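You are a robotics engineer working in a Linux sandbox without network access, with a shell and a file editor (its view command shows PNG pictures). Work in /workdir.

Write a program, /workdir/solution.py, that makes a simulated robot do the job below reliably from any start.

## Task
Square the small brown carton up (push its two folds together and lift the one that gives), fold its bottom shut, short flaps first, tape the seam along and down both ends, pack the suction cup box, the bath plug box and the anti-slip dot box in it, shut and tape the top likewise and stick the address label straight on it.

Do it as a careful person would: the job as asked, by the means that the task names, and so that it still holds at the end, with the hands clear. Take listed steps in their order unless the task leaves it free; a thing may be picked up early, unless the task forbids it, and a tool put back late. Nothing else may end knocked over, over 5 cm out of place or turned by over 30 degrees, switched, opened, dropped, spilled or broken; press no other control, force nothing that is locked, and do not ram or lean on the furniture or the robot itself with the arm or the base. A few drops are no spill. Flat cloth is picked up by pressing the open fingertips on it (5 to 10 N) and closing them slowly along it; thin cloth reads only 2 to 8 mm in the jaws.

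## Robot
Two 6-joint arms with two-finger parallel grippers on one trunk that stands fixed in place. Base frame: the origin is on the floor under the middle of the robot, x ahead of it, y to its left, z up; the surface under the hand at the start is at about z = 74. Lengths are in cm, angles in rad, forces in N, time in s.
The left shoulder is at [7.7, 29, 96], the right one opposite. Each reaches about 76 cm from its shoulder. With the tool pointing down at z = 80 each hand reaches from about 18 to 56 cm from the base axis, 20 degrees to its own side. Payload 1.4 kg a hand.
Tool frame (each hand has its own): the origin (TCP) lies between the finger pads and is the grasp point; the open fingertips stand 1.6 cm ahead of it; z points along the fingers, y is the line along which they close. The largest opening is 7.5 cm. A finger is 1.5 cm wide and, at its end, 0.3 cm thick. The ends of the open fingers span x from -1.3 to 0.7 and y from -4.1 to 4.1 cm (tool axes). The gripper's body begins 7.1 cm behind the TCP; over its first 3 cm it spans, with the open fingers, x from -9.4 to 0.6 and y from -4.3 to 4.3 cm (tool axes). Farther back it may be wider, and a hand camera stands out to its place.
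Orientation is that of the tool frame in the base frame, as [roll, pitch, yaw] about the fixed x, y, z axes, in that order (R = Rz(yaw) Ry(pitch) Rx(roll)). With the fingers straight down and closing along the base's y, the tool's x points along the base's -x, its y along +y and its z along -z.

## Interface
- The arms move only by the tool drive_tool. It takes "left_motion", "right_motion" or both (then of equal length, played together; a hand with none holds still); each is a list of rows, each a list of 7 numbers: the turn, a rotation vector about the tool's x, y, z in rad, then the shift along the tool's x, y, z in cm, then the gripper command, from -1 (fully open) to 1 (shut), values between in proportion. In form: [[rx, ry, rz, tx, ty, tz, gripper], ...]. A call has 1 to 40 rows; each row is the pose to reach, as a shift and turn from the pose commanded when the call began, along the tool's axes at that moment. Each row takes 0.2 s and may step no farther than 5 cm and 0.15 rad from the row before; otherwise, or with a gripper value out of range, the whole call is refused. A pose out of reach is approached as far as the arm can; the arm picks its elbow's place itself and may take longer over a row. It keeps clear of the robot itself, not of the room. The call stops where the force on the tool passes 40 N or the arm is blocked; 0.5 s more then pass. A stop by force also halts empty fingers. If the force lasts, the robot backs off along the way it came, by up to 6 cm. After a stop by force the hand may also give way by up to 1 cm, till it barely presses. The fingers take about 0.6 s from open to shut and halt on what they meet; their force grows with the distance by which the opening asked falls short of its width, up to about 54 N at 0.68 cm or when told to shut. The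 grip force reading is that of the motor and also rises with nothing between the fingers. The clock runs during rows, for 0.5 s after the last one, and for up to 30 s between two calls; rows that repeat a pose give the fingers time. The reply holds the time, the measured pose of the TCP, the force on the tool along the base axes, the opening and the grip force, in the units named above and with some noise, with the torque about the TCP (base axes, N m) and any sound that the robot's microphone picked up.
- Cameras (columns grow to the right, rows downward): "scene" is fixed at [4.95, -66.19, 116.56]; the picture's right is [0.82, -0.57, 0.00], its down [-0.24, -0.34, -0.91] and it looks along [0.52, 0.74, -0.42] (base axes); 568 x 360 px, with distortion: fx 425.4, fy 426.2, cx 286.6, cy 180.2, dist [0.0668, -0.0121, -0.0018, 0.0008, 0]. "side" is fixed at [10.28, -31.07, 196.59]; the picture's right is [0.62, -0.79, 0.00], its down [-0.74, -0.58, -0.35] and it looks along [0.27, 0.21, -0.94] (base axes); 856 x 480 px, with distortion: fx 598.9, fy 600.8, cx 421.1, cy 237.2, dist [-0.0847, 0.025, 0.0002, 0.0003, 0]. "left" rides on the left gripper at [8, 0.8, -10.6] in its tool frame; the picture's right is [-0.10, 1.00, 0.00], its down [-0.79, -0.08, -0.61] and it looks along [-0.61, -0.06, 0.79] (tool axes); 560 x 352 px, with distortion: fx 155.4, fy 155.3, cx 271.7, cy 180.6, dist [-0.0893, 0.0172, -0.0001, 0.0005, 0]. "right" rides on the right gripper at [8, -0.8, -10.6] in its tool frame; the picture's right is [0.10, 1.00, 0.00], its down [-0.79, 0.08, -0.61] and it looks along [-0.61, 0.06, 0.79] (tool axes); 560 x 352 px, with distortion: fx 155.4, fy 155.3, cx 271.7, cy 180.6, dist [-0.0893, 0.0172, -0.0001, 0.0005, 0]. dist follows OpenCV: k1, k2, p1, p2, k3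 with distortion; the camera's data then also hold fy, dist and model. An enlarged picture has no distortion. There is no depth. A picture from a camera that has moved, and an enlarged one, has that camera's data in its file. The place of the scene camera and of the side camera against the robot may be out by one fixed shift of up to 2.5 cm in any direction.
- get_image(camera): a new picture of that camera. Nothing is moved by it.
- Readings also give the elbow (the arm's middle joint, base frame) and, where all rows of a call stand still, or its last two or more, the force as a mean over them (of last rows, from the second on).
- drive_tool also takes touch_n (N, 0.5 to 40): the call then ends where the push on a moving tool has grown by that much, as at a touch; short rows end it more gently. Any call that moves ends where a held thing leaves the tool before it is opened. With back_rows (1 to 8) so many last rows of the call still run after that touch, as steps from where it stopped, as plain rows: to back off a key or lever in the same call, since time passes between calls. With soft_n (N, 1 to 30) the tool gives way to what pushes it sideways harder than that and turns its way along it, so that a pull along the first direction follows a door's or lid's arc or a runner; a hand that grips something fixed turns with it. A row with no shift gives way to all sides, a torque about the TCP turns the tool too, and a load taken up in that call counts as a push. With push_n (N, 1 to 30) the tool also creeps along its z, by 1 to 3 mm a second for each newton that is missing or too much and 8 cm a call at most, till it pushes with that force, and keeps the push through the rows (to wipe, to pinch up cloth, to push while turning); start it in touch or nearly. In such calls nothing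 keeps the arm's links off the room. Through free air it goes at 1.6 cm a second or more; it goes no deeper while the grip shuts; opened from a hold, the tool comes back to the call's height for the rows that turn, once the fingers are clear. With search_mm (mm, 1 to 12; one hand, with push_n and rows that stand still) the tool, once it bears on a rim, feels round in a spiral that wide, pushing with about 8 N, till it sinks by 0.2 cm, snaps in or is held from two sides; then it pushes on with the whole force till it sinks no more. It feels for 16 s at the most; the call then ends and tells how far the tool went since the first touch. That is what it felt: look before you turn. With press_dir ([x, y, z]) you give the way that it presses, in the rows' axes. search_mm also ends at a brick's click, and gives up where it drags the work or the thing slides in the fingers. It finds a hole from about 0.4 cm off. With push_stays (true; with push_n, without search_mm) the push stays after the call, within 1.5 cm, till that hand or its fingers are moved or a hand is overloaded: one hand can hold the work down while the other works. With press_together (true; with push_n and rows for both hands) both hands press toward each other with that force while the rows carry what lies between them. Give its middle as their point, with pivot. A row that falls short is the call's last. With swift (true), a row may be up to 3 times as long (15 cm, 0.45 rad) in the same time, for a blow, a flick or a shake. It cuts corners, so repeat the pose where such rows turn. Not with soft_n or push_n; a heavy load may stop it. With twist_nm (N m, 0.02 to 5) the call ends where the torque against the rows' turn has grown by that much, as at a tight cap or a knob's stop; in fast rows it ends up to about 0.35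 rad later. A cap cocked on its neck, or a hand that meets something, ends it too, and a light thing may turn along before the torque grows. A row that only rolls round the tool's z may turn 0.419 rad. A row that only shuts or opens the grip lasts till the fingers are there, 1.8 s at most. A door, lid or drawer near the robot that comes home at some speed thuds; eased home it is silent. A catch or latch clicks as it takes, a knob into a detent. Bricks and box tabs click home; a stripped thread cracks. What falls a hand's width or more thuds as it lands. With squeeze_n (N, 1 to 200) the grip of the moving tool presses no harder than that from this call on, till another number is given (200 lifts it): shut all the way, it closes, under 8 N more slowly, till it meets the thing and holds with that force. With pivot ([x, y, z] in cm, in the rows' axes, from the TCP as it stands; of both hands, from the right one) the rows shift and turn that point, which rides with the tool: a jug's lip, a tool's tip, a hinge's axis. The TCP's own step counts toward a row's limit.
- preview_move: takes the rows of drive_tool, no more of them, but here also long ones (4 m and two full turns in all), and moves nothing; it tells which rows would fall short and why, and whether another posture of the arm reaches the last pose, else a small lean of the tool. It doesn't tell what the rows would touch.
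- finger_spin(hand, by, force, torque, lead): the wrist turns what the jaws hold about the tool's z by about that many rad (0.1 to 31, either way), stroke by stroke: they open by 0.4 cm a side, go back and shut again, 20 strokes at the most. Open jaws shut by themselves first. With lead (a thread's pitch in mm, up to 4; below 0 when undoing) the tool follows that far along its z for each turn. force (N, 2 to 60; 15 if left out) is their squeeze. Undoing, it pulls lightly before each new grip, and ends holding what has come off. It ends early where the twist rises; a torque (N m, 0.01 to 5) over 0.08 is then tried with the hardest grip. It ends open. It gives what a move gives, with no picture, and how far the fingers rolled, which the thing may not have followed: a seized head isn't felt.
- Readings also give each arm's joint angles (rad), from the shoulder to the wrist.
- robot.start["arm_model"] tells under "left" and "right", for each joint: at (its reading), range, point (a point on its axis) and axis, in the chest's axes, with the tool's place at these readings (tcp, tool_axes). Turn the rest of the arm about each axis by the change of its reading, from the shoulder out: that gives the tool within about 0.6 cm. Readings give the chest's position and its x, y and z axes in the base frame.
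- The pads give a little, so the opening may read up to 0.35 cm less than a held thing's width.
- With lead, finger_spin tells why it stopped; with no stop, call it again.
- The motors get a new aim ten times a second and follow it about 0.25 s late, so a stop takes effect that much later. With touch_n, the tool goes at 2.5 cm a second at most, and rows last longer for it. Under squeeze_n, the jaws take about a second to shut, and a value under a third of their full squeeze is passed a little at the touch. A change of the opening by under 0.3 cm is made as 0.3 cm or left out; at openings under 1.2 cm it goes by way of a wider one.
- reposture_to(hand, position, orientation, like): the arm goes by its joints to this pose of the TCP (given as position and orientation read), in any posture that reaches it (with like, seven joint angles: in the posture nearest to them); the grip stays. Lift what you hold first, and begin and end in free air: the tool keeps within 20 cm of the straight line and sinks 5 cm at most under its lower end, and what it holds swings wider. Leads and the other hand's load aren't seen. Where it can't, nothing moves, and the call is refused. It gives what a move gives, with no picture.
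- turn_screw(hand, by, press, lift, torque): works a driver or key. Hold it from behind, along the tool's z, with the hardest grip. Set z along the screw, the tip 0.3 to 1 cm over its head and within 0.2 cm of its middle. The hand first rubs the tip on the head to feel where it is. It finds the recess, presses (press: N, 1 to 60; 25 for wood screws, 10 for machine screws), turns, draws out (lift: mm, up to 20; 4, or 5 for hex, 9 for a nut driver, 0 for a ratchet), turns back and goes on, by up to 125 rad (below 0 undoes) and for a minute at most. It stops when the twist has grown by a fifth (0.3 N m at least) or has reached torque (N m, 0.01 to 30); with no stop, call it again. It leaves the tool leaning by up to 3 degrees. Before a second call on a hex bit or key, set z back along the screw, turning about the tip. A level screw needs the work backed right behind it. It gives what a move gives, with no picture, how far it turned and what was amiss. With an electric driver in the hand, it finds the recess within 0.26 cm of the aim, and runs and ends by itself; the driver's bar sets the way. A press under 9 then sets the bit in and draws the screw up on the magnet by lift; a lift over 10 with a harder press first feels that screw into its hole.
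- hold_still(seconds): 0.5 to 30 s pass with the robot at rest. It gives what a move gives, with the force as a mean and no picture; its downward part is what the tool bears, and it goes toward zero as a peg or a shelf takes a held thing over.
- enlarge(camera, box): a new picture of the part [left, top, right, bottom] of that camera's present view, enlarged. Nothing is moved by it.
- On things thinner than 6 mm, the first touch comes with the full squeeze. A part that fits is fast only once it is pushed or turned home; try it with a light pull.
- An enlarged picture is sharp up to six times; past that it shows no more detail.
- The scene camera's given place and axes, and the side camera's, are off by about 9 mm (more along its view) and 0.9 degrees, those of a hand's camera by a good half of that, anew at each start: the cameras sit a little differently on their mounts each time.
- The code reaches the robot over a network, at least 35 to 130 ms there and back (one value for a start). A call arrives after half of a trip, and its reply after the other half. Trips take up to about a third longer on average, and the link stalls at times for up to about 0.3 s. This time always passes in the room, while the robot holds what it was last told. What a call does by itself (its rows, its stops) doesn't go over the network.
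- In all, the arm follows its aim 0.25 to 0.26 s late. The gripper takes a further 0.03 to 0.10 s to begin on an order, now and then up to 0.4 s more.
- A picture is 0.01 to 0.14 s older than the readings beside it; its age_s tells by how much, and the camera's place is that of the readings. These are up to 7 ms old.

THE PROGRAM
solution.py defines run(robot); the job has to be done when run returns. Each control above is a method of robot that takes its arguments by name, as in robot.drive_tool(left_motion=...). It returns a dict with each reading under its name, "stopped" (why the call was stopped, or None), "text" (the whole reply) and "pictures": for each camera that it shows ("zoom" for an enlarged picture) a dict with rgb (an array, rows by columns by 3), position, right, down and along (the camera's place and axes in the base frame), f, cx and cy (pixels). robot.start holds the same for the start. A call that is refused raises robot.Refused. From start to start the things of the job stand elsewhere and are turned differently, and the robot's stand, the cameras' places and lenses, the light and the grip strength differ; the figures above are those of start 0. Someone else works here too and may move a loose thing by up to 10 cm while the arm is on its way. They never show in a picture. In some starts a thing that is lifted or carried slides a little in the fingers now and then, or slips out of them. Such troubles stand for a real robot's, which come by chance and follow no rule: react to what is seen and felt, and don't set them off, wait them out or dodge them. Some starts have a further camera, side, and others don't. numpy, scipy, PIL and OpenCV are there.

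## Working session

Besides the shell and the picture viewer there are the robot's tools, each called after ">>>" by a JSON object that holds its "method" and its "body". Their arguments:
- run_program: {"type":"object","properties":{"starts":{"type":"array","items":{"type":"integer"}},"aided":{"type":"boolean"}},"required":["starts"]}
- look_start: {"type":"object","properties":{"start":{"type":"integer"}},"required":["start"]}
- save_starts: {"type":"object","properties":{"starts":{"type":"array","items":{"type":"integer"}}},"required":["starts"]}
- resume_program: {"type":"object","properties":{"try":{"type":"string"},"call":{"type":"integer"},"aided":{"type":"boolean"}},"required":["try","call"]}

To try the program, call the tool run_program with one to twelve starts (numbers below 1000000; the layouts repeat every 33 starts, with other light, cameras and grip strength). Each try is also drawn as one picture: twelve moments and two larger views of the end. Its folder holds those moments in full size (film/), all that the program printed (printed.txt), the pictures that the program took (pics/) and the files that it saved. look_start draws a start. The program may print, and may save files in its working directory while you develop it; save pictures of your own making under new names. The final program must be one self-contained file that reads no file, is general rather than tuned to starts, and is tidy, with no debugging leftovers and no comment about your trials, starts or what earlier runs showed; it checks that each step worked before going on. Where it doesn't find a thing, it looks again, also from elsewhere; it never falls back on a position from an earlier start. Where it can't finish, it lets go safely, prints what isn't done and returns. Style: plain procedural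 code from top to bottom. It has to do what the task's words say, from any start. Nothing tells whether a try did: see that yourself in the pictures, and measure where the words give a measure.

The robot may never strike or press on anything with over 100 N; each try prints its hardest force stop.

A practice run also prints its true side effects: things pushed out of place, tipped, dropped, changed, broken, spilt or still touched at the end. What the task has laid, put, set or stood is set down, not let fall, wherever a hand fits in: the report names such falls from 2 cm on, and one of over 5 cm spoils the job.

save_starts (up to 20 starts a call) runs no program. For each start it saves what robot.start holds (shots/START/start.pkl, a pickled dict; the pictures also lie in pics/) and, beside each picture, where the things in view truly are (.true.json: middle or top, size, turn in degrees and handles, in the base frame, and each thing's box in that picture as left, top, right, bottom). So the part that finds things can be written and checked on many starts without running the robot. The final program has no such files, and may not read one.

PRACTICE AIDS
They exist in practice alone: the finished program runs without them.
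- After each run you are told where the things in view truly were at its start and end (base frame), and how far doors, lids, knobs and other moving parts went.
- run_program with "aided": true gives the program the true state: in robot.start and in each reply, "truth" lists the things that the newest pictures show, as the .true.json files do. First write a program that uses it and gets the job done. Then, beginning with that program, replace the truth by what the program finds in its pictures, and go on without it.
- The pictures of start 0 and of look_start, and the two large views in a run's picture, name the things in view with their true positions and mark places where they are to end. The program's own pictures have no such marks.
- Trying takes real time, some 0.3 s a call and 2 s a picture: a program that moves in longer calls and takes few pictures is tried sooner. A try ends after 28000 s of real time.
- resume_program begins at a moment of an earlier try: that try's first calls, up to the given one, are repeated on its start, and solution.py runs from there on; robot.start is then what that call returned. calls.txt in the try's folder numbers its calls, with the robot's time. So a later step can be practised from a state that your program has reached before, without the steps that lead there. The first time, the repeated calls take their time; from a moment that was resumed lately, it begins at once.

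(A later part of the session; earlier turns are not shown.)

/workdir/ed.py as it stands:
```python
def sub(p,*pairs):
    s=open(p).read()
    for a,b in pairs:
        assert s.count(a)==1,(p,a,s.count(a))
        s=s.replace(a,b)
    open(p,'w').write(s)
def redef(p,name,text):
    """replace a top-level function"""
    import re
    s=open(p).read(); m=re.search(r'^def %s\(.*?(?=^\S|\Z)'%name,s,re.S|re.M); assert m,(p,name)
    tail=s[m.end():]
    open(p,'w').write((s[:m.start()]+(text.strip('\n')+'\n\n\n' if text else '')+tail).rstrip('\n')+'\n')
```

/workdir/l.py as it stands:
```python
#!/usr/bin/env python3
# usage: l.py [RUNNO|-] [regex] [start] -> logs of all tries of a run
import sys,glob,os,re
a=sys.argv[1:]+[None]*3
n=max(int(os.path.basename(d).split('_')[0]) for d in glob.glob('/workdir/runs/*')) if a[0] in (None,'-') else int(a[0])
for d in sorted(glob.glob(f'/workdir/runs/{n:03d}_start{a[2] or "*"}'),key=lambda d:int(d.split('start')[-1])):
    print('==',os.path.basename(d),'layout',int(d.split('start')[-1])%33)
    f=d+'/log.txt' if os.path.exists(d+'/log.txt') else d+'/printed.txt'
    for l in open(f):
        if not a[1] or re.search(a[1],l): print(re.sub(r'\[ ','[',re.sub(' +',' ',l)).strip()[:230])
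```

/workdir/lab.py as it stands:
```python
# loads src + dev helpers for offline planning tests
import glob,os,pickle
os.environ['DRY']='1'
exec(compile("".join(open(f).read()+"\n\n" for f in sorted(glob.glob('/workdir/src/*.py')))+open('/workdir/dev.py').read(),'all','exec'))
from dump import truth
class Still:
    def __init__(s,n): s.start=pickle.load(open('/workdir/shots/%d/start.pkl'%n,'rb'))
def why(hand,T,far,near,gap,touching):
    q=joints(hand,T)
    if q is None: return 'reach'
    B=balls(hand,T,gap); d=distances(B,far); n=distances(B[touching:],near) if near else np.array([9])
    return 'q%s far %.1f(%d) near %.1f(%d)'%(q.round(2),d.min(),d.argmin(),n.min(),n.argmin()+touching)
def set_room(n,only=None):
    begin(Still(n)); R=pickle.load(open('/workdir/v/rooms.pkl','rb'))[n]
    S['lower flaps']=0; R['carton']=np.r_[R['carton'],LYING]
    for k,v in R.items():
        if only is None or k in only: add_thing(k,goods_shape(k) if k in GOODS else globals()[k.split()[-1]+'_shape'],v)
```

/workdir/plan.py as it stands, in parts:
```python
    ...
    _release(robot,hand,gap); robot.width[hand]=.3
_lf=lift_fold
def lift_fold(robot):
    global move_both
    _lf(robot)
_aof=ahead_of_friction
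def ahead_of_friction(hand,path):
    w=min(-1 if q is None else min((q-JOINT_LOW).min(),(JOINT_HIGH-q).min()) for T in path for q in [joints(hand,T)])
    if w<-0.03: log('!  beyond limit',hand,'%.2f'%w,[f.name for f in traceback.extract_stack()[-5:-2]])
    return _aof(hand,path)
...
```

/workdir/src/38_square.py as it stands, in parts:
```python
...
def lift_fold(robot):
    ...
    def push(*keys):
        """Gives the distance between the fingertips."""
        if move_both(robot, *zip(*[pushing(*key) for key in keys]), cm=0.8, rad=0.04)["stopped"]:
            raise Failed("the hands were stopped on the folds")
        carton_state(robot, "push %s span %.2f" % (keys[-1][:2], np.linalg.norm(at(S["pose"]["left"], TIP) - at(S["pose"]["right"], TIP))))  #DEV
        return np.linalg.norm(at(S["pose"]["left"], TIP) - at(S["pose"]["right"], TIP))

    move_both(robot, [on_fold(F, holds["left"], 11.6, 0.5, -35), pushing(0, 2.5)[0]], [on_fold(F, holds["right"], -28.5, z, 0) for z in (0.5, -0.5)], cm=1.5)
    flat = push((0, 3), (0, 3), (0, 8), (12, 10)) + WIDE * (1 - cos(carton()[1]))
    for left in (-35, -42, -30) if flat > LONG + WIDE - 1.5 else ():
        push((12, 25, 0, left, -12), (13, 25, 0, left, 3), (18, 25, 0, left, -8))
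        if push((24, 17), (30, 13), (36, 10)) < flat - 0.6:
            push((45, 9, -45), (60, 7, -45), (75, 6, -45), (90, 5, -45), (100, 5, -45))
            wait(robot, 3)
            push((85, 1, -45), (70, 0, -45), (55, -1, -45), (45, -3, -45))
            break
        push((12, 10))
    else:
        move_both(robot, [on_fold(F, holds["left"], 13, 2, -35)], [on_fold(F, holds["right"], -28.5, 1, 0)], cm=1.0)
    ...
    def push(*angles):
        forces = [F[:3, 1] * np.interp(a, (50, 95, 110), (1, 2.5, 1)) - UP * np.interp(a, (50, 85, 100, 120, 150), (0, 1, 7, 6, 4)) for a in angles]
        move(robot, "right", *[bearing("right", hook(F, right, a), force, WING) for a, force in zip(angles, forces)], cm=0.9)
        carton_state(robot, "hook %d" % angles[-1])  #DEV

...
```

>>> {"method": "run_program", "body": {"starts": [132,135,139,142,145], "aided": true}}

```text
start 132: the program ran to its end; ended at 81 s after 34 calls; force stops 0; side effects: order carton is still touched; order carton back is still touched; picture: runs/067_start132/film.png
truly, at the start (base frame, cm): suction cup box middle [30.2, 14.2, 75.8], turned -61.0 degrees; small brown carton inside top [39.8, -7.0, 81.8], turned -87.0 degrees; bath plug box middle [47.3, 17.1, 75.5], turned 116.0 degrees; anti-slip dot box middle [32.8, 26.1, 75.3], turned 164.0 degrees; address label middle [60.8, 14.3, 81.5], turned -78.0 degrees; small brown carton left bottom flap middle [35.6, -3.7, 74.8], turned to 0.0 degrees (shut 90.0, open 0.0); small brown carton front bottom flap middle [35.4, -7.3, 74.2], turned to 0.0 degrees (shut 90.0, open 0.0); small brown carton left wall middle [44.1, -3.3, 74.8], turned to 2.0 degrees (shut 90.0, open 0.0); small brown carton back bottom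 flap middle [36.1, -22.2, 75.1], turned to 0.0 degrees (shut 90.0, open 0.0); small brown carton back wall middle [44.9, -21.8, 75.1], turned to 178.0 degrees (shut 90.0, open 0.0); small brown carton right bottom flap middle [36.6, -25.7, 74.4], turned to -0.0 degrees (shut 90.0, open 0.0); small brown carton left top flap middle [52.6, -2.9, 74.8], turned to 0.0 degrees (shut 90.0, open 0.0); small brown carton front top flap middle [53.1, -6.4, 74.2], turned to 0.0 degrees (shut 90.0, open 0.0); small brown carton right wall middle [45.1, -25.3, 74.4], turned to 2.0 degrees (shut 90.0, open 0.0); small brown carton back top flap middle [53.8, -21.4, 75.1], turned to 0.0 degrees (shut 90.0, open 0.0); small brown carton right top flap middle [53.6, -24.9, 74.4], turned to -0.0 degrees (shut 90.0, open 0.0)
truly, at the end (base frame, cm): small brown carton middle [44.4, -5.7, 74.7], turned -87.0 degrees; suction cup box middle [30.2, 14.2, 75.8], turned -61.0 degrees; small brown carton inside top [39.9, -5.6, 82.3], turned -87.0 degrees; bath plug box middle [47.3, 17.1, 75.5], turned 116.0 degrees; anti-slip dot box middle [32.8, 26.1, 75.3], turned 164.0 degrees; address label middle [60.8, 14.3, 81.5], turned -78.0 degrees; small brown carton right wall middle [45.3, -24.2, 75.7], turned to 2.0 degrees (shut 90.0, open 0.0); small brown carton left wall middle [44.2, -2.2, 75.2], turned to 2.0 degrees (shut 90.0, open 0.0); small brown carton right bottom flap middle [36.8, -24.6, 75.7], turned to -0.0 degrees (shut 90.0, open 0.0); small brown carton left bottom flap middle [35.7, -2.6, 75.1], turned to 0.0 degrees (shut 90.0, open 0.0); small brown carton back wall middle [45.1, -20.6, 76.2], turned to 178.0 degrees (shut 90.0, open 0.0); small brown carton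 right top flap middle [53.8, -23.7, 75.7], turned to -0.0 degrees (shut 90.0, open 0.0); small brown carton left top flap middle [52.7, -1.8, 75.2], turned to 0.0 degrees (shut 90.0, open 0.0); small brown carton back bottom flap middle [36.3, -21.1, 76.2], turned to 0.0 degrees (shut 90.0, open 0.0); small brown carton front bottom flap middle [35.5, -6.2, 74.6], turned to 0.0 degrees (shut 90.0, open 0.0); small brown carton back top flap middle [54.0, -20.2, 76.2], turned to 0.0 degrees (shut 90.0, open 0.0)
truly, parts that move: small brown carton left bottom flap turns from 90 (shut) to 0 (open) degrees: 0 at the start, 0 to 0 on the way, 0 at the end; small brown carton front bottom flap turns from 90 (shut) to 0 (open) degrees: 0 at the start, 0 to 0 on the way, 0 at the end; small brown carton left wall turns from 90 (shut) to 0 (open) degrees: 2 at the start, 2 to 2 on the way, 2 at the end; small brown carton back bottom flap turns from 90 (shut) to 0 (open) degrees: 0 at the start, 0 to 0 on the way, 0 at the end; small brown carton back wall turns from 90 (shut) to 0 (open) degrees: 178 at the start, 178 to 178 on the way, 178 at the end; small brown carton right bottom flap turns from 90 (shut) to 0 (open) degrees: -0 at the start, -0 to -0 on the way, -0 at the end; small brown carton left top flap turns from 90 (shut) to 0 (open) degrees: 0 at the start, 0 to 0 on the way, 0 at the end; small brown carton front top flap turns from 90 (shut) to 0 (open) degrees: 0 at the start, 0 to 0 on the way, 0 at the end

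start 135: the program ran to its end; ended at 127 s after 55 calls; force stops 0; side effects: order carton is still touched; order carton back is still touched; bath plug box was let fall 3 cm into its place; picture: runs/067_start135/film.png
truly, at the start (base frame, cm): suction cup box middle [35.9, 9.5, 75.8], turned 148.0 degrees; small brown carton inside top [46.9, -8.0, 81.8], turned -91.0 degrees; bath plug box middle [50.8, 10.2, 75.5], turned 12.0 degrees; anti-slip dot box middle [37.9, 26.4, 75.3], turned 142.0 degrees; address label middle [64.6, 13.0, 81.5], turned -91.0 degrees; small brown carton front bottom flap middle [42.4, -7.9, 74.2], turned to 0.0 degrees (shut 90.0, open 0.0); small brown carton left bottom flap middle [42.9, -4.4, 74.8], turned to 0.0 degrees (shut 90.0, open 0.0); small brown carton back bottom flap middle [42.1, -22.9, 75.1], turned to 0.0 degrees (shut 90.0, open 0.0); small brown carton right bottom flap middle [42.4, -26.4, 74.4], turned to -0.0 degrees (shut 90.0, open 0.0); small brown carton left wall middle [51.4, -4.6, 74.8], turned to 2.0 degrees (shut 90.0, open 0.0); small brown carton back wall middle [51.0, -23.1, 75.1], turned to 178.0 degrees (shut 90.0, open 0.0); small brown carton right wall middle [50.9, -26.7, 74.4], turned to 2.0 degrees (shut 90.0, open 0.0); small brown carton left top flap middle [59.9, -4.8, 74.8], turned to 0.0 degrees (shut 90.0, open 0.0); small brown carton front top flap middle [60.2, -8.4, 74.2], turned to 0.0 degrees (shut 90.0, open 0.0); small brown carton back top flap middle [59.8, -23.3, 75.1], turned to 0.0 degrees (shut 90.0, open 0.0); small brown carton right top flap middle [59.4, -26.8, 74.4], turned to -0.0 degrees (shut 90.0, open 0.0)
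truly, at the end (base frame, cm): small brown carton middle [51.6, -6.4, 74.7], turned -92.0 degrees; suction cup box middle [35.9, 9.5, 75.8], turned 148.0 degrees; small brown carton inside top [47.1, -6.0, 82.3], turned -92.0 degrees; bath plug box middle [52.5, 21.9, 75.5], turned 4.0 degrees; anti-slip dot box middle [37.9, 26.4, 75.3], turned 142.0 degrees; address label middle [64.6, 13.0, 81.5], turned -91.0 degrees; small brown carton right wall middle [51.0, -24.9, 75.8], turned to 2.0 degrees (shut 90.0, open 0.0); small brown carton left wall middle [51.7, -2.9, 75.2], turned to 2.0 degrees (shut 90.0, open 0.0); small brown carton left bottom flap middle [43.2, -2.7, 75.2], turned to 0.0 degrees (shut 90.0, open 0.0); small brown carton right bottom flap middle [42.6, -24.6, 75.7], turned to -0.0 degrees (shut 90.0, open 0.0); small brown carton back wall middle [51.2, -21.4, 76.3], turned to 178.0 degrees (shut 90.0, open 0.0); small brown carton right top flap middle [59.5, -25.2, 75.8], turned to -0.0 degrees (shut 90.0, open 0.0); small brown carton front bottom flap middle [42.7, -6.2, 74.7], turned to 0.0 degrees (shut 90.0, open 0.0); small brown carton left top flap middle [60.2, -3.2, 75.2], turned to 0.0 degrees (shut 90.0, open 0.0); small brown carton back bottom flap middle [42.3, -21.1, 76.2], turned to 0.0 degrees (shut 90.0, open 0.0); small brown carton back top flap middle [60.0, -21.6, 76.3], turned to 0.0 degrees (shut 90.0, open 0.0)
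truly, parts that move: small brown carton front bottom flap turns from 90 (shut) to 0 (open) degrees: 0 at the start, 0 to 0 on the way, 0 at the end; small brown carton left bottom flap turns from 90 (shut) to 0 (open) degrees: 0 at the start, 0 to 0 on the way, 0 at the end; small brown carton back bottom flap turns from 90 (shut) to 0 (open) degrees: 0 at the start, 0 to 0 on the way, 0 at the end; small brown carton right bottom flap turns from 90 (shut) to 0 (open) degrees: -0 at the start, -0 to -0 on the way, -0 at the end; small brown carton left wall turns from 90 (shut) to 0 (open) degrees: 2 at the start, 2 to 2 on the way, 2 at the end; small brown carton back wall turns from 90 (shut) to 0 (open) degrees: 178 at the start, 178 to 178 on the way, 178 at the end; small brown carton right wall turns from 90 (shut) to 0 (open) degrees: 2 at the start, 2 to 2 on the way, 2 at the end; small brown carton left top flap turns from 90 (shut) to 0 (open) degrees: 0 at the start, 0 to 0 on the way, 0 at the end
Could not square the carton up: the bath plug box slipped from the fingers.

start 139: the program ran to its end; ended at 85 s after 33 calls; force stops 0; side effects: order carton is still touched; order carton back is still touched; picture: runs/067_start139/film.png
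truly, at the start (base frame, cm): suction cup box middle [58.8, 19.8, 75.8], turned 174.0 degrees; small brown carton inside top [43.3, -15.8, 81.8], turned -96.0 degrees; bath plug box middle [53.3, 7.2, 75.5], turned 154.0 degrees; anti-slip dot box middle [41.0, 26.1, 75.3], turned -57.0 degrees; address label middle [62.8, 3.6, 81.5], turned -96.0 degrees; small brown carton front bottom flap middle [38.9, -15.3, 74.2], turned to 0.0 degrees (shut 90.0, open 0.0); small brown carton left bottom flap middle [39.7, -11.8, 74.8], turned to 0.0 degrees (shut 90.0, open 0.0); small brown carton back bottom flap middle [37.2, -30.2, 75.1], turned to 0.0 degrees (shut 90.0, open 0.0); small brown carton left wall middle [48.1, -12.8, 74.8], turned to 2.0 degrees (shut 90.0, open 0.0); small brown carton right bottom flap middle [37.2, -33.7, 74.4], turned to -0.0 degrees (shut 90.0, open 0.0); small brown carton back wall middle [46.0, -31.2, 75.1], turned to 178.0 degrees (shut 90.0, open 0.0); small brown carton right wall middle [45.6, -34.7, 74.4], turned to 2.0 degrees (shut 90.0, open 0.0); small brown carton left top flap middle [56.5, -13.8, 74.8], turned to 0.0 degrees (shut 90.0, open 0.0); small brown carton front top flap middle [56.5, -17.3, 74.2], turned to 0.0 degrees (shut 90.0, open 0.0); small brown carton back top flap middle [54.8, -32.2, 75.1], turned to 0.0 degrees (shut 90.0, open 0.0); small brown carton right top flap middle [54.0, -35.6, 74.4], turned to -0.0 degrees (shut 90.0, open 0.0)
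truly, at the end (base frame, cm): small brown carton middle [48.0, -15.3, 74.6], turned -96.0 degrees; suction cup box middle [58.8, 19.8, 75.8], turned 174.0 degrees; small brown carton inside top [43.6, -14.5, 82.3], turned -96.0 degrees; bath plug box middle [53.3, 7.2, 75.5], turned 154.0 degrees; anti-slip dot box middle [41.0, 26.1, 75.3], turned -57.0 degrees; address label middle [62.8, 3.6, 81.5], turned -96.0 degrees; small brown carton right wall middle [45.9, -33.6, 75.6], turned to 2.0 degrees (shut 90.0, open 0.0); small brown carton left wall middle [48.3, -11.7, 75.1], turned to 2.0 degrees (shut 90.0, open 0.0); small brown carton left bottom flap middle [39.9, -10.8, 75.1], turned to 0.0 degrees (shut 90.0, open 0.0); small brown carton right bottom flap middle [37.4, -32.7, 75.6], turned to -0.0 degrees (shut 90.0, open 0.0); small brown carton back wall middle [46.3, -30.1, 76.1], turned to 178.0 degrees (shut 90.0, open 0.0); small brown carton right top flap middle [54.3, -34.6, 75.6], turned to -0.0 degrees (shut 90.0, open 0.0); small brown carton left top flap middle [56.8, -12.7, 75.1], turned to 0.0 degrees (shut 90.0, open 0.0); small brown carton back bottom flap middle [37.5, -29.1, 76.1], turned to 0.0 degrees (shut 90.0, open 0.0); small brown carton front bottom flap middle [39.1, -14.3, 74.6], turned to 0.0 degrees (shut 90.0, open 0.0); small brown carton back top flap middle [55.1, -31.1, 76.1], turned to 0.0 degrees (shut 90.0, open 0.0)
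truly, parts that move: small brown carton front bottom flap turns from 90 (shut) to 0 (open) degrees: 0 at the start, 0 to 0 on the way, 0 at the end; small brown carton left bottom flap turns from 90 (shut) to 0 (open) degrees: 0 at the start, 0 to 0 on the way, 0 at the end; small brown carton back bottom flap turns from 90 (shut) to 0 (open) degrees: 0 at the start, 0 to 0 on the way, 0 at the end; small brown carton left wall turns from 90 (shut) to 0 (open) degrees: 2 at the start, 2 to 2 on the way, 2 at the end; small brown carton right bottom flap turns from 90 (shut) to 0 (open) degrees: -0 at the start, -0 to -0 on the way, -0 at the end; small brown carton back wall turns from 90 (shut) to 0 (open) degrees: 178 at the start, 178 to 178 on the way, 178 at the end; small brown carton right wall turns from 90 (shut) to 0 (open) degrees: 2 at the start, 2 to 2 on the way, 2 at the end; small brown carton left top flap turns from 90 (shut) to 0 (open) degrees: 0 at the start, 0 to 0 on the way, 0 at the end

start 142: the program ran to its end; ended at 93 s after 49 calls; force stops 0; side effects: order carton is still touched; order carton back is still touched; picture: runs/067_start142/film.png
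truly, at the start (base frame, cm): suction cup box middle [48.2, 16.7, 75.8], turned 176.0 degrees; small brown carton inside top [45.0, -5.4, 81.8], turned -79.0 degrees; bath plug box middle [48.3, 35.4, 75.5], turned 170.0 degrees; anti-slip dot box middle [37.8, 32.3, 75.3], turned 71.0 degrees; address label middle [67.3, 17.4, 81.5], turned -116.0 degrees; small brown carton left bottom flap middle [40.4, -2.8, 74.8], turned to 0.0 degrees (shut 90.0, open 0.0); small brown carton front bottom flap middle [40.7, -6.3, 74.2], turned to 0.0 degrees (shut 90.0, open 0.0); small brown carton left wall middle [48.7, -1.1, 74.8], turned to 2.0 degrees (shut 90.0, open 0.0); small brown carton back bottom flap middle [43.7, -21.0, 75.1], turned to 0.0 degrees (shut 90.0, open 0.0); small brown carton right bottom flap middle [44.7, -24.4, 74.4], turned to -0.0 degrees (shut 90.0, open 0.0); door lever middle [17.3, 54.4, 102.1], turned to -0.0 degrees (shut 0.0, open 40.0); small brown carton back wall middle [52.4, -19.2, 75.1], turned to 178.0 degrees (shut 90.0, open 0.0); small brown carton left top flap middle [57.0, 0.6, 74.8], turned to 0.0 degrees (shut 90.0, open 0.0); small brown carton right wall middle [53.1, -22.7, 74.4], turned to 2.0 degrees (shut 90.0, open 0.0); small brown carton front top flap middle [58.1, -2.8, 74.2], turned to 0.0 degrees (shut 90.0, open 0.0); small brown carton back top flap middle [61.1, -17.5, 75.1], turned to 0.0 degrees (shut 90.0, open 0.0)
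truly, at the end (base frame, cm): small brown carton middle [49.2, -2.9, 74.5], turned -80.0 degrees; suction cup box middle [46.7, 26.3, 75.8], turned 180.0 degrees; small brown carton inside top [44.8, -3.5, 82.2], turned -80.0 degrees; bath plug box middle [48.3, 35.4, 75.5], turned 170.0 degrees; anti-slip dot box middle [37.8, 32.3, 75.3], turned 71.0 degrees; address label middle [67.3, 17.4, 81.5], turned -116.0 degrees; small brown carton right wall middle [52.5, -21.1, 75.3], turned to 2.0 degrees (shut 90.0, open 0.0); small brown carton left wall middle [48.5, 0.5, 75.1], turned to 2.0 degrees (shut 90.0, open 0.0); small brown carton right bottom flap middle [44.2, -22.7, 75.3], turned to -0.0 degrees (shut 90.0, open 0.0); small brown carton left bottom flap middle [40.2, -1.0, 75.1], turned to 0.0 degrees (shut 90.0, open 0.0); small brown carton back wall middle [51.9, -17.7, 75.9], turned to 178.0 degrees (shut 90.0, open 0.0); small brown carton right top flap middle [60.9, -19.6, 75.3], turned to -0.0 degrees (shut 90.0, open 0.0); small brown carton left top flap middle [56.9, 2.1, 75.1], turned to 0.0 degrees (shut 90.0, open 0.0); small brown carton back bottom flap middle [43.2, -19.3, 75.9], turned to 0.0 degrees (shut 90.0, open 0.0); small brown carton front bottom flap middle [40.4, -4.6, 74.5], turned to 0.0 degrees (shut 90.0, open 0.0); small brown carton back top flap middle [60.6, -16.0, 75.9], turned to 0.0 degrees (shut 90.0, open 0.0)
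truly, parts that move: small brown carton left bottom flap turns from 90 (shut) to 0 (open) degrees: 0 at the start, 0 to 0 on the way, 0 at the end; small brown carton front bottom flap turns from 90 (shut) to 0 (open) degrees: 0 at the start, 0 to 0 on the way, 0 at the end; small brown carton left wall turns from 90 (shut) to 0 (open) degrees: 2 at the start, 2 to 2 on the way, 2 at the end; small brown carton back bottom flap turns from 90 (shut) to 0 (open) degrees: 0 at the start, 0 to 0 on the way, 0 at the end; small brown carton right bottom flap turns from 90 (shut) to 0 (open) degrees: -0 at the start, -0 to -0 on the way, -0 at the end; door lever turns from 0 (shut) to 40 (open) degrees: -0 at the start, -0 to -0 on the way, -0 at the end; small brown carton back wall turns from 90 (shut) to 0 (open) degrees: 178 at the start, 178 to 178 on the way, 178 at the end; small brown carton left top flap turns from 90 (shut) to 0 (open) degrees: 0 at the start, 0 to 0 on the way, 0 at the end

start 145: the program ran to its end; ended at 96 s after 54 calls; force stops 0; side effects: order carton is still touched; order carton back is still touched; picture: runs/067_start145/film.png
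truly, at the start (base frame, cm): small brown carton middle [36.9, -14.8, 74.2], turned -102.0 degrees; suction cup box middle [39.8, 16.4, 75.8], turned -29.0 degrees; small brown carton inside top [32.5, -13.9, 81.8], turned -102.0 degrees; bath plug box middle [50.2, 1.3, 75.5], turned -158.0 degrees; anti-slip dot box middle [49.9, 32.5, 75.3], turned -70.0 degrees; address label middle [64.0, 6.4, 81.5], turned -78.0 degrees; small brown carton left bottom flap middle [29.3, -9.6, 74.8], turned to 0.0 degrees (shut 90.0, open 0.0); small brown carton left wall middle [37.6, -11.4, 74.8], turned to 2.0 degrees (shut 90.0, open 0.0); small brown carton front bottom flap middle [28.2, -12.9, 74.2], turned to 0.0 degrees (shut 90.0, open 0.0); small brown carton left top flap middle [46.0, -13.2, 74.8], turned to 0.0 degrees (shut 90.0, open 0.0); small brown carton front top flap middle [45.6, -16.7, 74.2], turned to 0.0 degrees (shut 90.0, open 0.0); small brown carton back bottom flap middle [25.1, -27.6, 75.1], turned to 0.0 degrees (shut 90.0, open 0.0); small brown carton back wall middle [33.7, -29.4, 75.1], turned to 178.0 degrees (shut 90.0, open 0.0); small brown carton back top flap middle [42.4, -31.3, 75.1], turned to 0.0 degrees (shut 90.0, open 0.0); leaflet middle [67.0, -23.5, 87.3], turned -95.0 degrees; label feeder middle [67.2, 7.1, 77.7], turned -78.0 degrees
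truly, at the end (base frame, cm): small brown carton middle [37.6, -12.8, 74.7], turned -102.0 degrees; suction cup box middle [39.8, 16.4, 75.8], turned -29.0 degrees; small brown carton inside top [33.3, -11.5, 82.4], turned -102.0 degrees; bath plug box middle [52.4, 17.4, 75.5], turned 150.0 degrees; anti-slip dot box middle [49.9, 32.5, 75.3], turned -70.0 degrees; address label middle [64.0, 6.4, 81.5], turned -78.0 degrees; small brown carton left wall middle [38.3, -9.3, 75.2], turned to 2.0 degrees (shut 90.0, open 0.0); small brown carton right bottom flap middle [25.4, -29.1, 76.0], turned to -0.0 degrees (shut 90.0, open 0.0); small brown carton left bottom flap middle [30.0, -7.6, 75.2], turned to 0.0 degrees (shut 90.0, open 0.0); small brown carton back wall middle [34.5, -27.4, 76.4], turned to 178.0 degrees (shut 90.0, open 0.0); small brown carton left top flap middle [46.6, -11.1, 75.2], turned to 0.0 degrees (shut 90.0, open 0.0); small brown carton back bottom flap middle [25.8, -25.6, 76.4], turned to 0.0 degrees (shut 90.0, open 0.0); small brown carton front bottom flap middle [28.9, -11.0, 74.7], turned to 0.0 degrees (shut 90.0, open 0.0); small brown carton back top flap middle [43.1, -29.3, 76.4], turned to 0.0 degrees (shut 90.0, open 0.0); small brown carton front top flap middle [46.2, -14.7, 74.7], turned to 0.0 degrees (shut 90.0, open 0.0); blue tape gun middle [50.8, -56.1, 76.9], turned -5.0 degrees
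truly, parts that move: small brown carton left bottom flap turns from 90 (shut) to 0 (open) degrees: 0 at the start, 0 to 0 on the way, 0 at the end; small brown carton left wall turns from 90 (shut) to 0 (open) degrees: 2 at the start, 2 to 2 on the way, 2 at the end; small brown carton front bottom flap turns from 90 (shut) to 0 (open) degrees: 0 at the start, 0 to 0 on the way, 0 at the end; small brown carton left top flap turns from 90 (shut) to 0 (open) degrees: 0 at the start, 0 to 0 on the way, 0 at the end; small brown carton front top flap turns from 90 (shut) to 0 (open) degrees: 0 at the start, 0 to 0 on the way, 0 at the end; small brown carton back bottom flap turns from 90 (shut) to 0 (open) degrees: 0 at the start, 0 to 0 on the way, 0 at the end; small brown carton back wall turns from 90 (shut) to 0 (open) degrees: 178 at the start, 178 to 178 on the way, 178 at the end; small brown carton back top flap turns from 90 (shut) to 0 (open) degrees: 0 at the start, 0 to 0 on the way, 0 at the end
```

```bash
cd /workdir && export OMP_NUM_THREADS=1 && ./l.py 67 . 135 | tail -22 | cut -c1-170; cat v/plan.txt | cut -c1-150; python - <<'E'
from ed import *
sub('src/38_square.py',("push((12, 25, 0, left, -12), (13, 25, 0, left, 3), (18, 25, 0, left, -8))","push((12, 25, left, -12), (13, 25, left, 3), (18, 25, left, -8))"))
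sub('plan.py',('''_lf=lift_fold
def lift_fold(robot):
    global move_both
    _lf(robot)
''','''_lf=lift_fold
def lift_fold(robot):
    global bearing
    b=bearing; bearing=lambda hand,T,*a: T
    try: _lf(robot)
    finally: bearing=b
flap_state=nothing
'''))
E
python plan.py 0 v | head -8 | cut -c1-150
```

```text
! lifting 1.50 {'left': (-1, 15), 'right': (-1, 5)}
push (12, 10) span 36.24 wall 2 | 0 0 0 -0 | [51.4 -13.9 75.5] yaw -2 tip 90
Traceback (most recent call last):
File "solution.py", line 2461, in run
experiment(robot)
~~~~~~~~~~^^^^^^^
File "solution.py", line 2610, in experiment
left = carry_out(robot, steps()[S.get("step", 0):])
File "solution.py", line 2374, in carry_out
step(robot, *arguments)
~~~~^^^^^^^^^^^^^^^^^^^
File "solution.py", line 1509, in square_up
lift_fold(robot)
~~~~~~~~~^^^^^^^
File "solution.py", line 1461, in lift_fold
push((12, 25, 0, left, -12), (13, 25, 0, left, 3), (18, 25, 0, left, -8))
~~~~^^^^^^^^^^^^^^^^^^^^^^^^^^^^^^^^^^^^^^^^^^^^^^^^^^^^^^^^^^^^^^^^^^^^^
File "solution.py", line 1453, in push
if move_both(robot, *zip(*[pushing(*key) for key in keys]), cm=0.8, rad=0.04)["stopped"]:
~~~~~~~^^^^^^
TypeError: lift_fold.<locals>.pushing() takes from 2 to 4 positional arguments but 5 were given
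real time 275 s, calls 55, sim 127 s
20 STOP pack the anti-slip dot box t429 cpu 333 pinch 2 pass 4 gun 1
 !! FAILED pack the anti-slip dot box the anti-slip dot box is out of reach
21 OK t657 cpu 24 pinch 2 pass 6 gun 2
22 OK t649 cpu 25 pinch 2 pass 6 gun 2
0 OK t671 cpu 39 pinch 2 pass 6 gun 2
 ! ==== 0 find the things t0
 ! ==== 1 square the carton up t0
 ! places 10 [40. -10. 46.] 2.0 [40. -6. 46.] 2.0
 ! squaring place [45. -14. 3.] [45. -14. 3.] 1.20
 ! lifting 1.50 {'left': (-1, 0), 'right': (-1, 0)}
 ! bend 1.50 (-1, 0) (-1, 15)
 ! ==== 2 fold the short bottom flaps t53
```

```bash
cd /workdir && ls && wc -l src/*.py && cat v/plan.txt | tail -50; ps aux | grep plan.py | head
```

```text
a.py
b.py
c.py
calib.py
dev.py
dry.py
ds.py
dump.py
ed.py
exp
f.py
fitk.py
k1.py
k1b.py
k2.py
k3.py
k4.py
k5.py
k6.py
k7.py
k8.py
k9.py
l.py
lab.py
lay.py
m.py
old
pics
plan.py
q.py
r.py
runs
see.py
shots
solution.py
src
start0
top.py
v
vis.py
   324 src/00_base.py
   122 src/10_carton.py
   201 src/20_clear.py
   317 src/30_sight.py
   216 src/35_survey.py
   148 src/37_hold.py
   174 src/38_square.py
   143 src/40_fold.py
   167 src/50_turn.py
   213 src/60_tape.py
    80 src/65_pack.py
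   124 src/70_label.py
   129 src/80_job.py
     4 src/99_main.py
  2362 total
20 STOP pack the anti-slip dot box t429 cpu 333 pinch 2 pass 4 gun 1
 !! FAILED pack the anti-slip dot box the anti-slip dot box is out of reach
21 OK t657 cpu 24 pinch 2 pass 6 gun 2
22 OK t649 cpu 25 pinch 2 pass 6 gun 2
agent     6001  0.0  0.0   4320  2648 ?        S    02:20   0:00 grep plan.py
```

```bash
cd /workdir && cat src/00_base.py
```

```text
"""Erect, tape, pack, shut and label a small carton with two arms."""
import math
import re
from itertools import product

import cv2
import numpy as np
from scipy.optimize import least_squares
from scipy.spatial.transform import Rotation

HANDS = ("left", "right")
OPEN, SHUT = -1.0, 1.0
UP = np.array([0.0, 0.0, 1.0])
S = {}  # all that is known about the robot and the room in this run


class Failed(Exception):
    """A step could not be done."""


# ---------------------------------------------------------------- geometry

def vec(*values):
    return np.array(values, float)


def unit(v):
    v = np.asarray(v, float)
    return v / np.linalg.norm(v)


def cross(a, b):
    return np.array([a[1] * b[2] - a[2] * b[1], a[2] * b[0] - a[0] * b[2], a[0] * b[1] - a[1] * b[0]])


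def wrap(angle, period=360.0):
    return (angle + period / 2) % period - period / 2


def turn(axis, degrees):
    """Rotation matrix about an axis."""
    return cv2.Rodrigues(unit(axis) * math.radians(degrees))[0]


def rotvec(R):
    return Rotation.from_matrix(R).as_rotvec()


def frame(R=None, p=(0, 0, 0)):
    T = np.eye(4)
    if R is not None:
        T[:3, :3] = R
    T[:3, 3] = p
    return T


def inv(T):
    return frame(T[:3, :3].T, -T[:3, :3].T @ T[:3, 3])


def at(T, points):
    return np.asarray(points, float) @ T[:3, :3].T + T[:3, 3]


def shifted(T, by):
    return frame(T[:3, :3], T[:3, 3] + by)


def turned(T, point, axis, degrees):
    R = turn(axis, degrees)
    return frame(R @ T[:3, :3], point + R @ (T[:3, 3] - point))


def blend(A, B, t):
    R = A[:3, :3] @ cv2.Rodrigues(rotvec(A[:3, :3].T @ B[:3, :3]) * t)[0]
    return frame(R, A[:3, 3] + t * (B[:3, 3] - A[:3, 3]))


def apart(A, B):
    """Distance in cm and angle in rad between two poses."""
    c = (np.trace(A[:3, :3].T @ B[:3, :3]) - 1) / 2
    return np.linalg.norm(A[:3, 3] - B[:3, 3]), math.acos(min(1.0, max(-1.0, c)))


def tool(point, z, x, local=(0, 0, 0)):
    """Tool pose with the fingers along z, its x axis toward x and the tool's point `local` at `point`."""
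    z = unit(z)
    x = unit(np.asarray(x, float) - z * (z @ np.asarray(x, float)))
    R = np.column_stack([x, cross(z, x), z])
    return frame(R, np.asarray(point, float) - R @ np.asarray(local, float))


# ---------------------------------------------------------------- the arms

ARM_BASE = {"left": vec(6, 30, 96), "right": vec(6, -30, 96)}
UPPER_ARM, FOREARM, WRIST_LINK, TILT_MOTOR = 26.4, 25.23, 7.4, 9.5
WRIST = vec(-4.4, 0, -16.63)
TIP = vec(0, 0, 1.6)
AS_READ = np.zeros(9)
STIFFNESS = vec(76, 76, 80, 12.5, 10.3, 10)  # N m a rad
JOINT_PLAY = np.radians([0.22, 0.7, 0.7, 0.6, 0.5, 0.45])  # by so much a joint trails its command
JOINT_LOW = vec(-2.55, -1.536, 0.035, -1.536, -1.536, -2.059)
JOINT_HIGH = vec(2.55, 2.059, 3.054, 1.536, 1.536, 2.059)


def joints(hand, T, skew=None):
    """Joint readings (heading, shoulder, elbow, pitch, side tilt, roll) for a tool pose, or None.

    An arm's skew is what its joints truly stand at beyond their readings, and the shift of its base."""
    skew = S["skew"][hand] if skew is None else skew
    w = T[:3, :3] @ WRIST + T[:3, 3] - ARM_BASE[hand] - skew[6:]
    heading = math.atan2(w[1], w[0])
    out = vec(math.cos(heading), math.sin(heading), 0)
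    side = vec(-out[1], out[0], 0)
    z = T[:3, 2]
    tilt = math.asin(min(1.0, max(-1.0, z @ side)))
    slope = math.atan2(z[2], z @ out)
    r = w @ out - 2.0 - WRIST_LINK * math.cos(slope)
    h = w[2] - WRIST_LINK * math.sin(slope)
    d = math.hypot(r, h)
    c = (d * d - UPPER_ARM ** 2 - FOREARM ** 2) / (2 * UPPER_ARM * FOREARM)
    if abs(c) > 1:
        return None
    bend = math.acos(c)
    rise = math.atan2(h, r) + math.atan2(FOREARM * math.sin(bend), UPPER_ARM + FOREARM * math.cos(bend))
    shoulder = math.pi / 2 - rise
    elbow = 1.811 - shoulder - (rise - bend)
    pitch = wrap(math.pi / 2 - shoulder - elbow - slope, 2 * math.pi)
    x0 = out * math.sin(slope) - UP * math.cos(slope)
    roll = math.atan2(T[:3, 0] @ cross(z, x0), T[:3, 0] @ x0)
    return vec(heading, shoulder, elbow, pitch, tilt, roll) - skew[:6]


def reached(hand, T):
    q = joints(hand, T)
    if q is None:
        raise Failed("a pose is out of the %s arm's reach" % hand)
    return q


def arm_chain(hand, q, skew=None):
    """Tool pose and the points shoulder, elbow, pitch joint, wrist and end of the tilt motor for joint readings."""
    skew = S["skew"][hand] if skew is None else skew
    q = q + skew[:6]
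    out = vec(math.cos(q[0]), math.sin(q[0]), 0)
    side = vec(-out[1], out[0], 0)
    slopes = (math.pi / 2 - q[1], 1.811 - q[1] - q[2], math.pi / 2 - q[1] - q[2] - q[3])
    points = [ARM_BASE[hand] + skew[6:] + 2.0 * out]
    for length, slope in zip((UPPER_ARM, FOREARM, WRIST_LINK), slopes):
        d = out * math.cos(slope) + UP * math.sin(slope)
        points.append(points[-1] + length * d)
    z = d * math.cos(q[4]) + side * math.sin(q[4])
    x0 = out * math.sin(slope) - UP * math.cos(slope)
    return tool(points[-1], z, x0 * math.cos(q[5]) + cross(z, x0) * math.sin(q[5]), WRIST), points + [points[-1] - TILT_MOTOR * x0]


def slack(hand, T):
    """How far, in rad, the arm stays from its limits at a tool pose; negative when out of reach."""
    q = joints(hand, T)
    if q is None:
        return -1.0
    return float(min((q - JOINT_LOW).min(), (JOINT_HIGH - q).min(), q[2] - 0.45, 2.9 - q[2]))


def bearing(hand, T, force, point=TIP, torque=(0, 0, 0)):
    """The pose to command so that the soft arm stands at T while its `point` pushes with `force` (N)."""
    q, load = joints(hand, T), np.zeros(6)
    if q is None:
        return T
    for i in range(6):
        U = arm_chain(hand, q + 1e-4 * np.eye(6)[i])[0]
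        spin = U[:3, :3] @ T[:3, :3].T
        load[i] = (at(U, point) - at(T, point)) @ force / 1e-2 + vec(spin[2, 1], spin[0, 2], spin[1, 0]) @ torque / 1e-4
    return arm_chain(hand, np.clip(q + load / STIFFNESS, JOINT_LOW + 0.01, JOINT_HIGH - 0.01))[0]


def note(reply):
    """Keep the readings of a reply."""
    for hand in HANDS:
        if hand + "_position" in reply:
            R = Rotation.from_euler("xyz", reply[hand + "_orientation"]).as_matrix()
            S["read"][hand] = frame(R, reply[hand + "_position"])
            q = joints(hand, S["read"][hand], AS_READ)
            S["pose"][hand] = S["read"][hand] if q is None else arm_chain(hand, q)[0]
            S["force"][hand] = np.array(reply[hand + "_ft_force"], float)
            S["gap"][hand] = float(reply[hand + "_finger_gap"])
    S["heard"] += re.findall(r"\w+", " ".join(re.findall("heard: (.*)", reply.get("text", ""))))
    return reply


def skew_for(hand, offsets, shift):
    """The skew for joint offsets in degrees; with no further shift the readings hold in the middle of the arm's work."""
    work = tool((38, ARM_BASE[hand][1] * 2 / 3, 80), -UP, (-1, 0, 0))
    skew = np.r_[np.radians(offsets), 0, 0, 0]
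    skew[6:] = work[:3, 3] - arm_chain(hand, joints(hand, work, AS_READ), skew)[0][:3, 3] + shift
    return skew


def set_skew(hand, skew):
    for kept in (S["pose"], S["aim"]):
        kept[hand] = arm_chain(hand, reached(hand, kept[hand]), skew)[0]
    S["skew"][hand] = skew


def gap_command(cm):
    return 1.0 - 2.0 * min(max(cm, 0.0), 7.5) / 7.5


def line(A, B, cm=2.5, rad=0.11, least=1):
    """Poses from A (left out) to B in even steps."""
    d, a = apart(A, B)
    n = max(least, math.ceil(d / cm - 1e-6), math.ceil(a / rad - 1e-6))
    return [blend(A, B, (i + 1) / n) for i in range(n)]


def through(start, poses, cm=2.5, rad=0.11):
    path = []
    for T in poses:
        path += line(path[-1] if path else start, T, cm, rad)
    return path


def ahead_of_friction(hand, path):
    """The poses to command for a path: each joint is led by as much as its friction makes it trail."""
    sent, last = [], joints(hand, S["aim"][hand])
    for T in path:
        q = joints(hand, T)
        if q is not None and last is not None:
            S["lead"][hand] = np.clip(S["lead"][hand] + 4 * (q - last) / JOINT_PLAY, -1, 1)
            T = arm_chain(hand, np.clip(q + S["lead"][hand] * S["play"][hand], JOINT_LOW + 0.005, JOINT_HIGH - 0.005), AS_READ)[0]
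        sent.append(T)
        last = q
    return sent


def drive(robot, paths, grips=None, **options):
    """Play lists of tool poses, one a row, given in the base frame for one hand or both."""
    S["grip"].update(grips or {})
    S["views"].clear()
    count = max(len(p) for p in paths.values())
    rows = {hand: [S["sent"][hand]] for hand in paths}
    for poses in zip(*[ahead_of_friction(hand, path + path[-1:] * (count - len(path))) for hand, path in paths.items()]):
        parts = max(len(line(rows[hand][-1], T, 4.9, 0.148)) for hand, T in zip(paths, poses))
        for hand, T in zip(paths, poses):
            rows[hand] += line(rows[hand][-1], T, 4.9, 0.148, parts)
    first = 1
    while first < len(rows[hand]):
        motions = {}
        for hand in paths:
            steps = [inv(S["sent"][hand]) @ T for T in rows[hand][first:first + 40]]
            motions[hand + "_motion"] = [[float(v) for v in (*rotvec(D[:3, :3]), *D[:3, 3], S["grip"][hand])] for D in steps]
        reply = note(robot.drive_tool(**motions, **options))
        cut_short = reply["stopped"] or "out of reach" in reply["text"]
        for hand in paths:
            S["aim"][hand] = S["pose"][hand].copy() if cut_short else paths[hand][-1]
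            S["sent"][hand] = S["read"][hand].copy() if cut_short else rows[hand][:first + 40][-1]
            S["lead"][hand] *= not cut_short
        slipped = re.search(r"row (\d+) \((\w+) hand\): the held thing left", reply["text"])
        if slipped and slipped[2] in S["held"]:
            raise Failed("the %s slipped from the fingers" % S["held"][slipped[2]]["name"])
        if slipped:
            first = min(first + int(slipped[1]), len(rows[hand]) - 1)
            parts = max(len(line(S["sent"][hand], rows[hand][first], 2.0, 0.1)) for hand in paths)
            rows = {hand: [None] + line(S["sent"][hand], rows[hand][first], 2.0, 0.1, parts) + rows[hand][first + 1:] for hand in paths}
            first = 1
        elif cut_short:
            break
        else:
            first += 40
    return reply


def move(robot, hand, *poses, cm=2.5, rad=0.11, grip=None, **options):
    path = through(S["aim"][hand], poses, cm, rad)
    return drive(robot, {hand: path}, None if grip is None else {hand: grip}, **options)


def move_both(robot, left, right, cm=2.5, rad=0.11, **options):
    """Take both hands through their lists of poses in step."""
    paths = {hand: [S["aim"][hand]] for hand in HANDS}
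    for goals in zip(left, right):
        count = max(len(line(paths[hand][-1], T, cm, rad)) for hand, T in zip(HANDS, goals))
        for hand, T in zip(HANDS, goals):
            paths[hand] += line(paths[hand][-1], T, cm, rad, count)
    return drive(robot, {hand: path[1:] for hand, path in paths.items()}, **options)


def settle(robot, hand, T, within=0.2):
    """Bring a hand to a pose nearby, and make up for what its readings say it falls short."""
    aim = T
    for _ in range(3):
        move(robot, hand, aim, cm=1.5)
        miss = T[:3, 3] - S["pose"][hand][:3, 3]
        if np.abs(miss).max() < within:
            break
        aim = shifted(aim, np.clip(0.7 * miss, -0.5, 0.5))


def set_grip(robot, hand, value, rows=3, **options):
    return drive(robot, {hand: [S["aim"][hand]] * rows}, {hand: value}, **options)


def wait(robot, seconds):
    note(robot.hold_still(seconds=seconds))


def joint_path(hand, A, B, cm=4.0, rad=0.14):
    """Poses from A to B along a straight line in joint space."""
    a, b = reached(hand, A), reached(hand, B)
    n = 1
    while True:
        path = [arm_chain(hand, a + (b - a) * (i + 1) / n)[0] for i in range(n)]
        steps = np.array([apart(P, Q) for P, Q in zip([A] + path, path)])
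        worst = max(steps[:, 0].max() / cm, steps[:, 1].max() / rad)
        if worst <= 1:
            return path
        n = max(n + 1, int(n * worst))


def begin(robot):
    S.clear()
    S.update(read={}, pose={}, force={}, gap={}, load={}, held={}, things={}, cameras={}, views={}, heard=[], grip=dict.fromkeys(HANDS, OPEN), skew=dict.fromkeys(HANDS, AS_READ))
    note(robot.start)
    S.update(aim=dict(S["pose"]), sent=dict(S["read"]), lead={hand: np.zeros(6) for hand in HANDS}, play=dict.fromkeys(HANDS, JOINT_PLAY))
```

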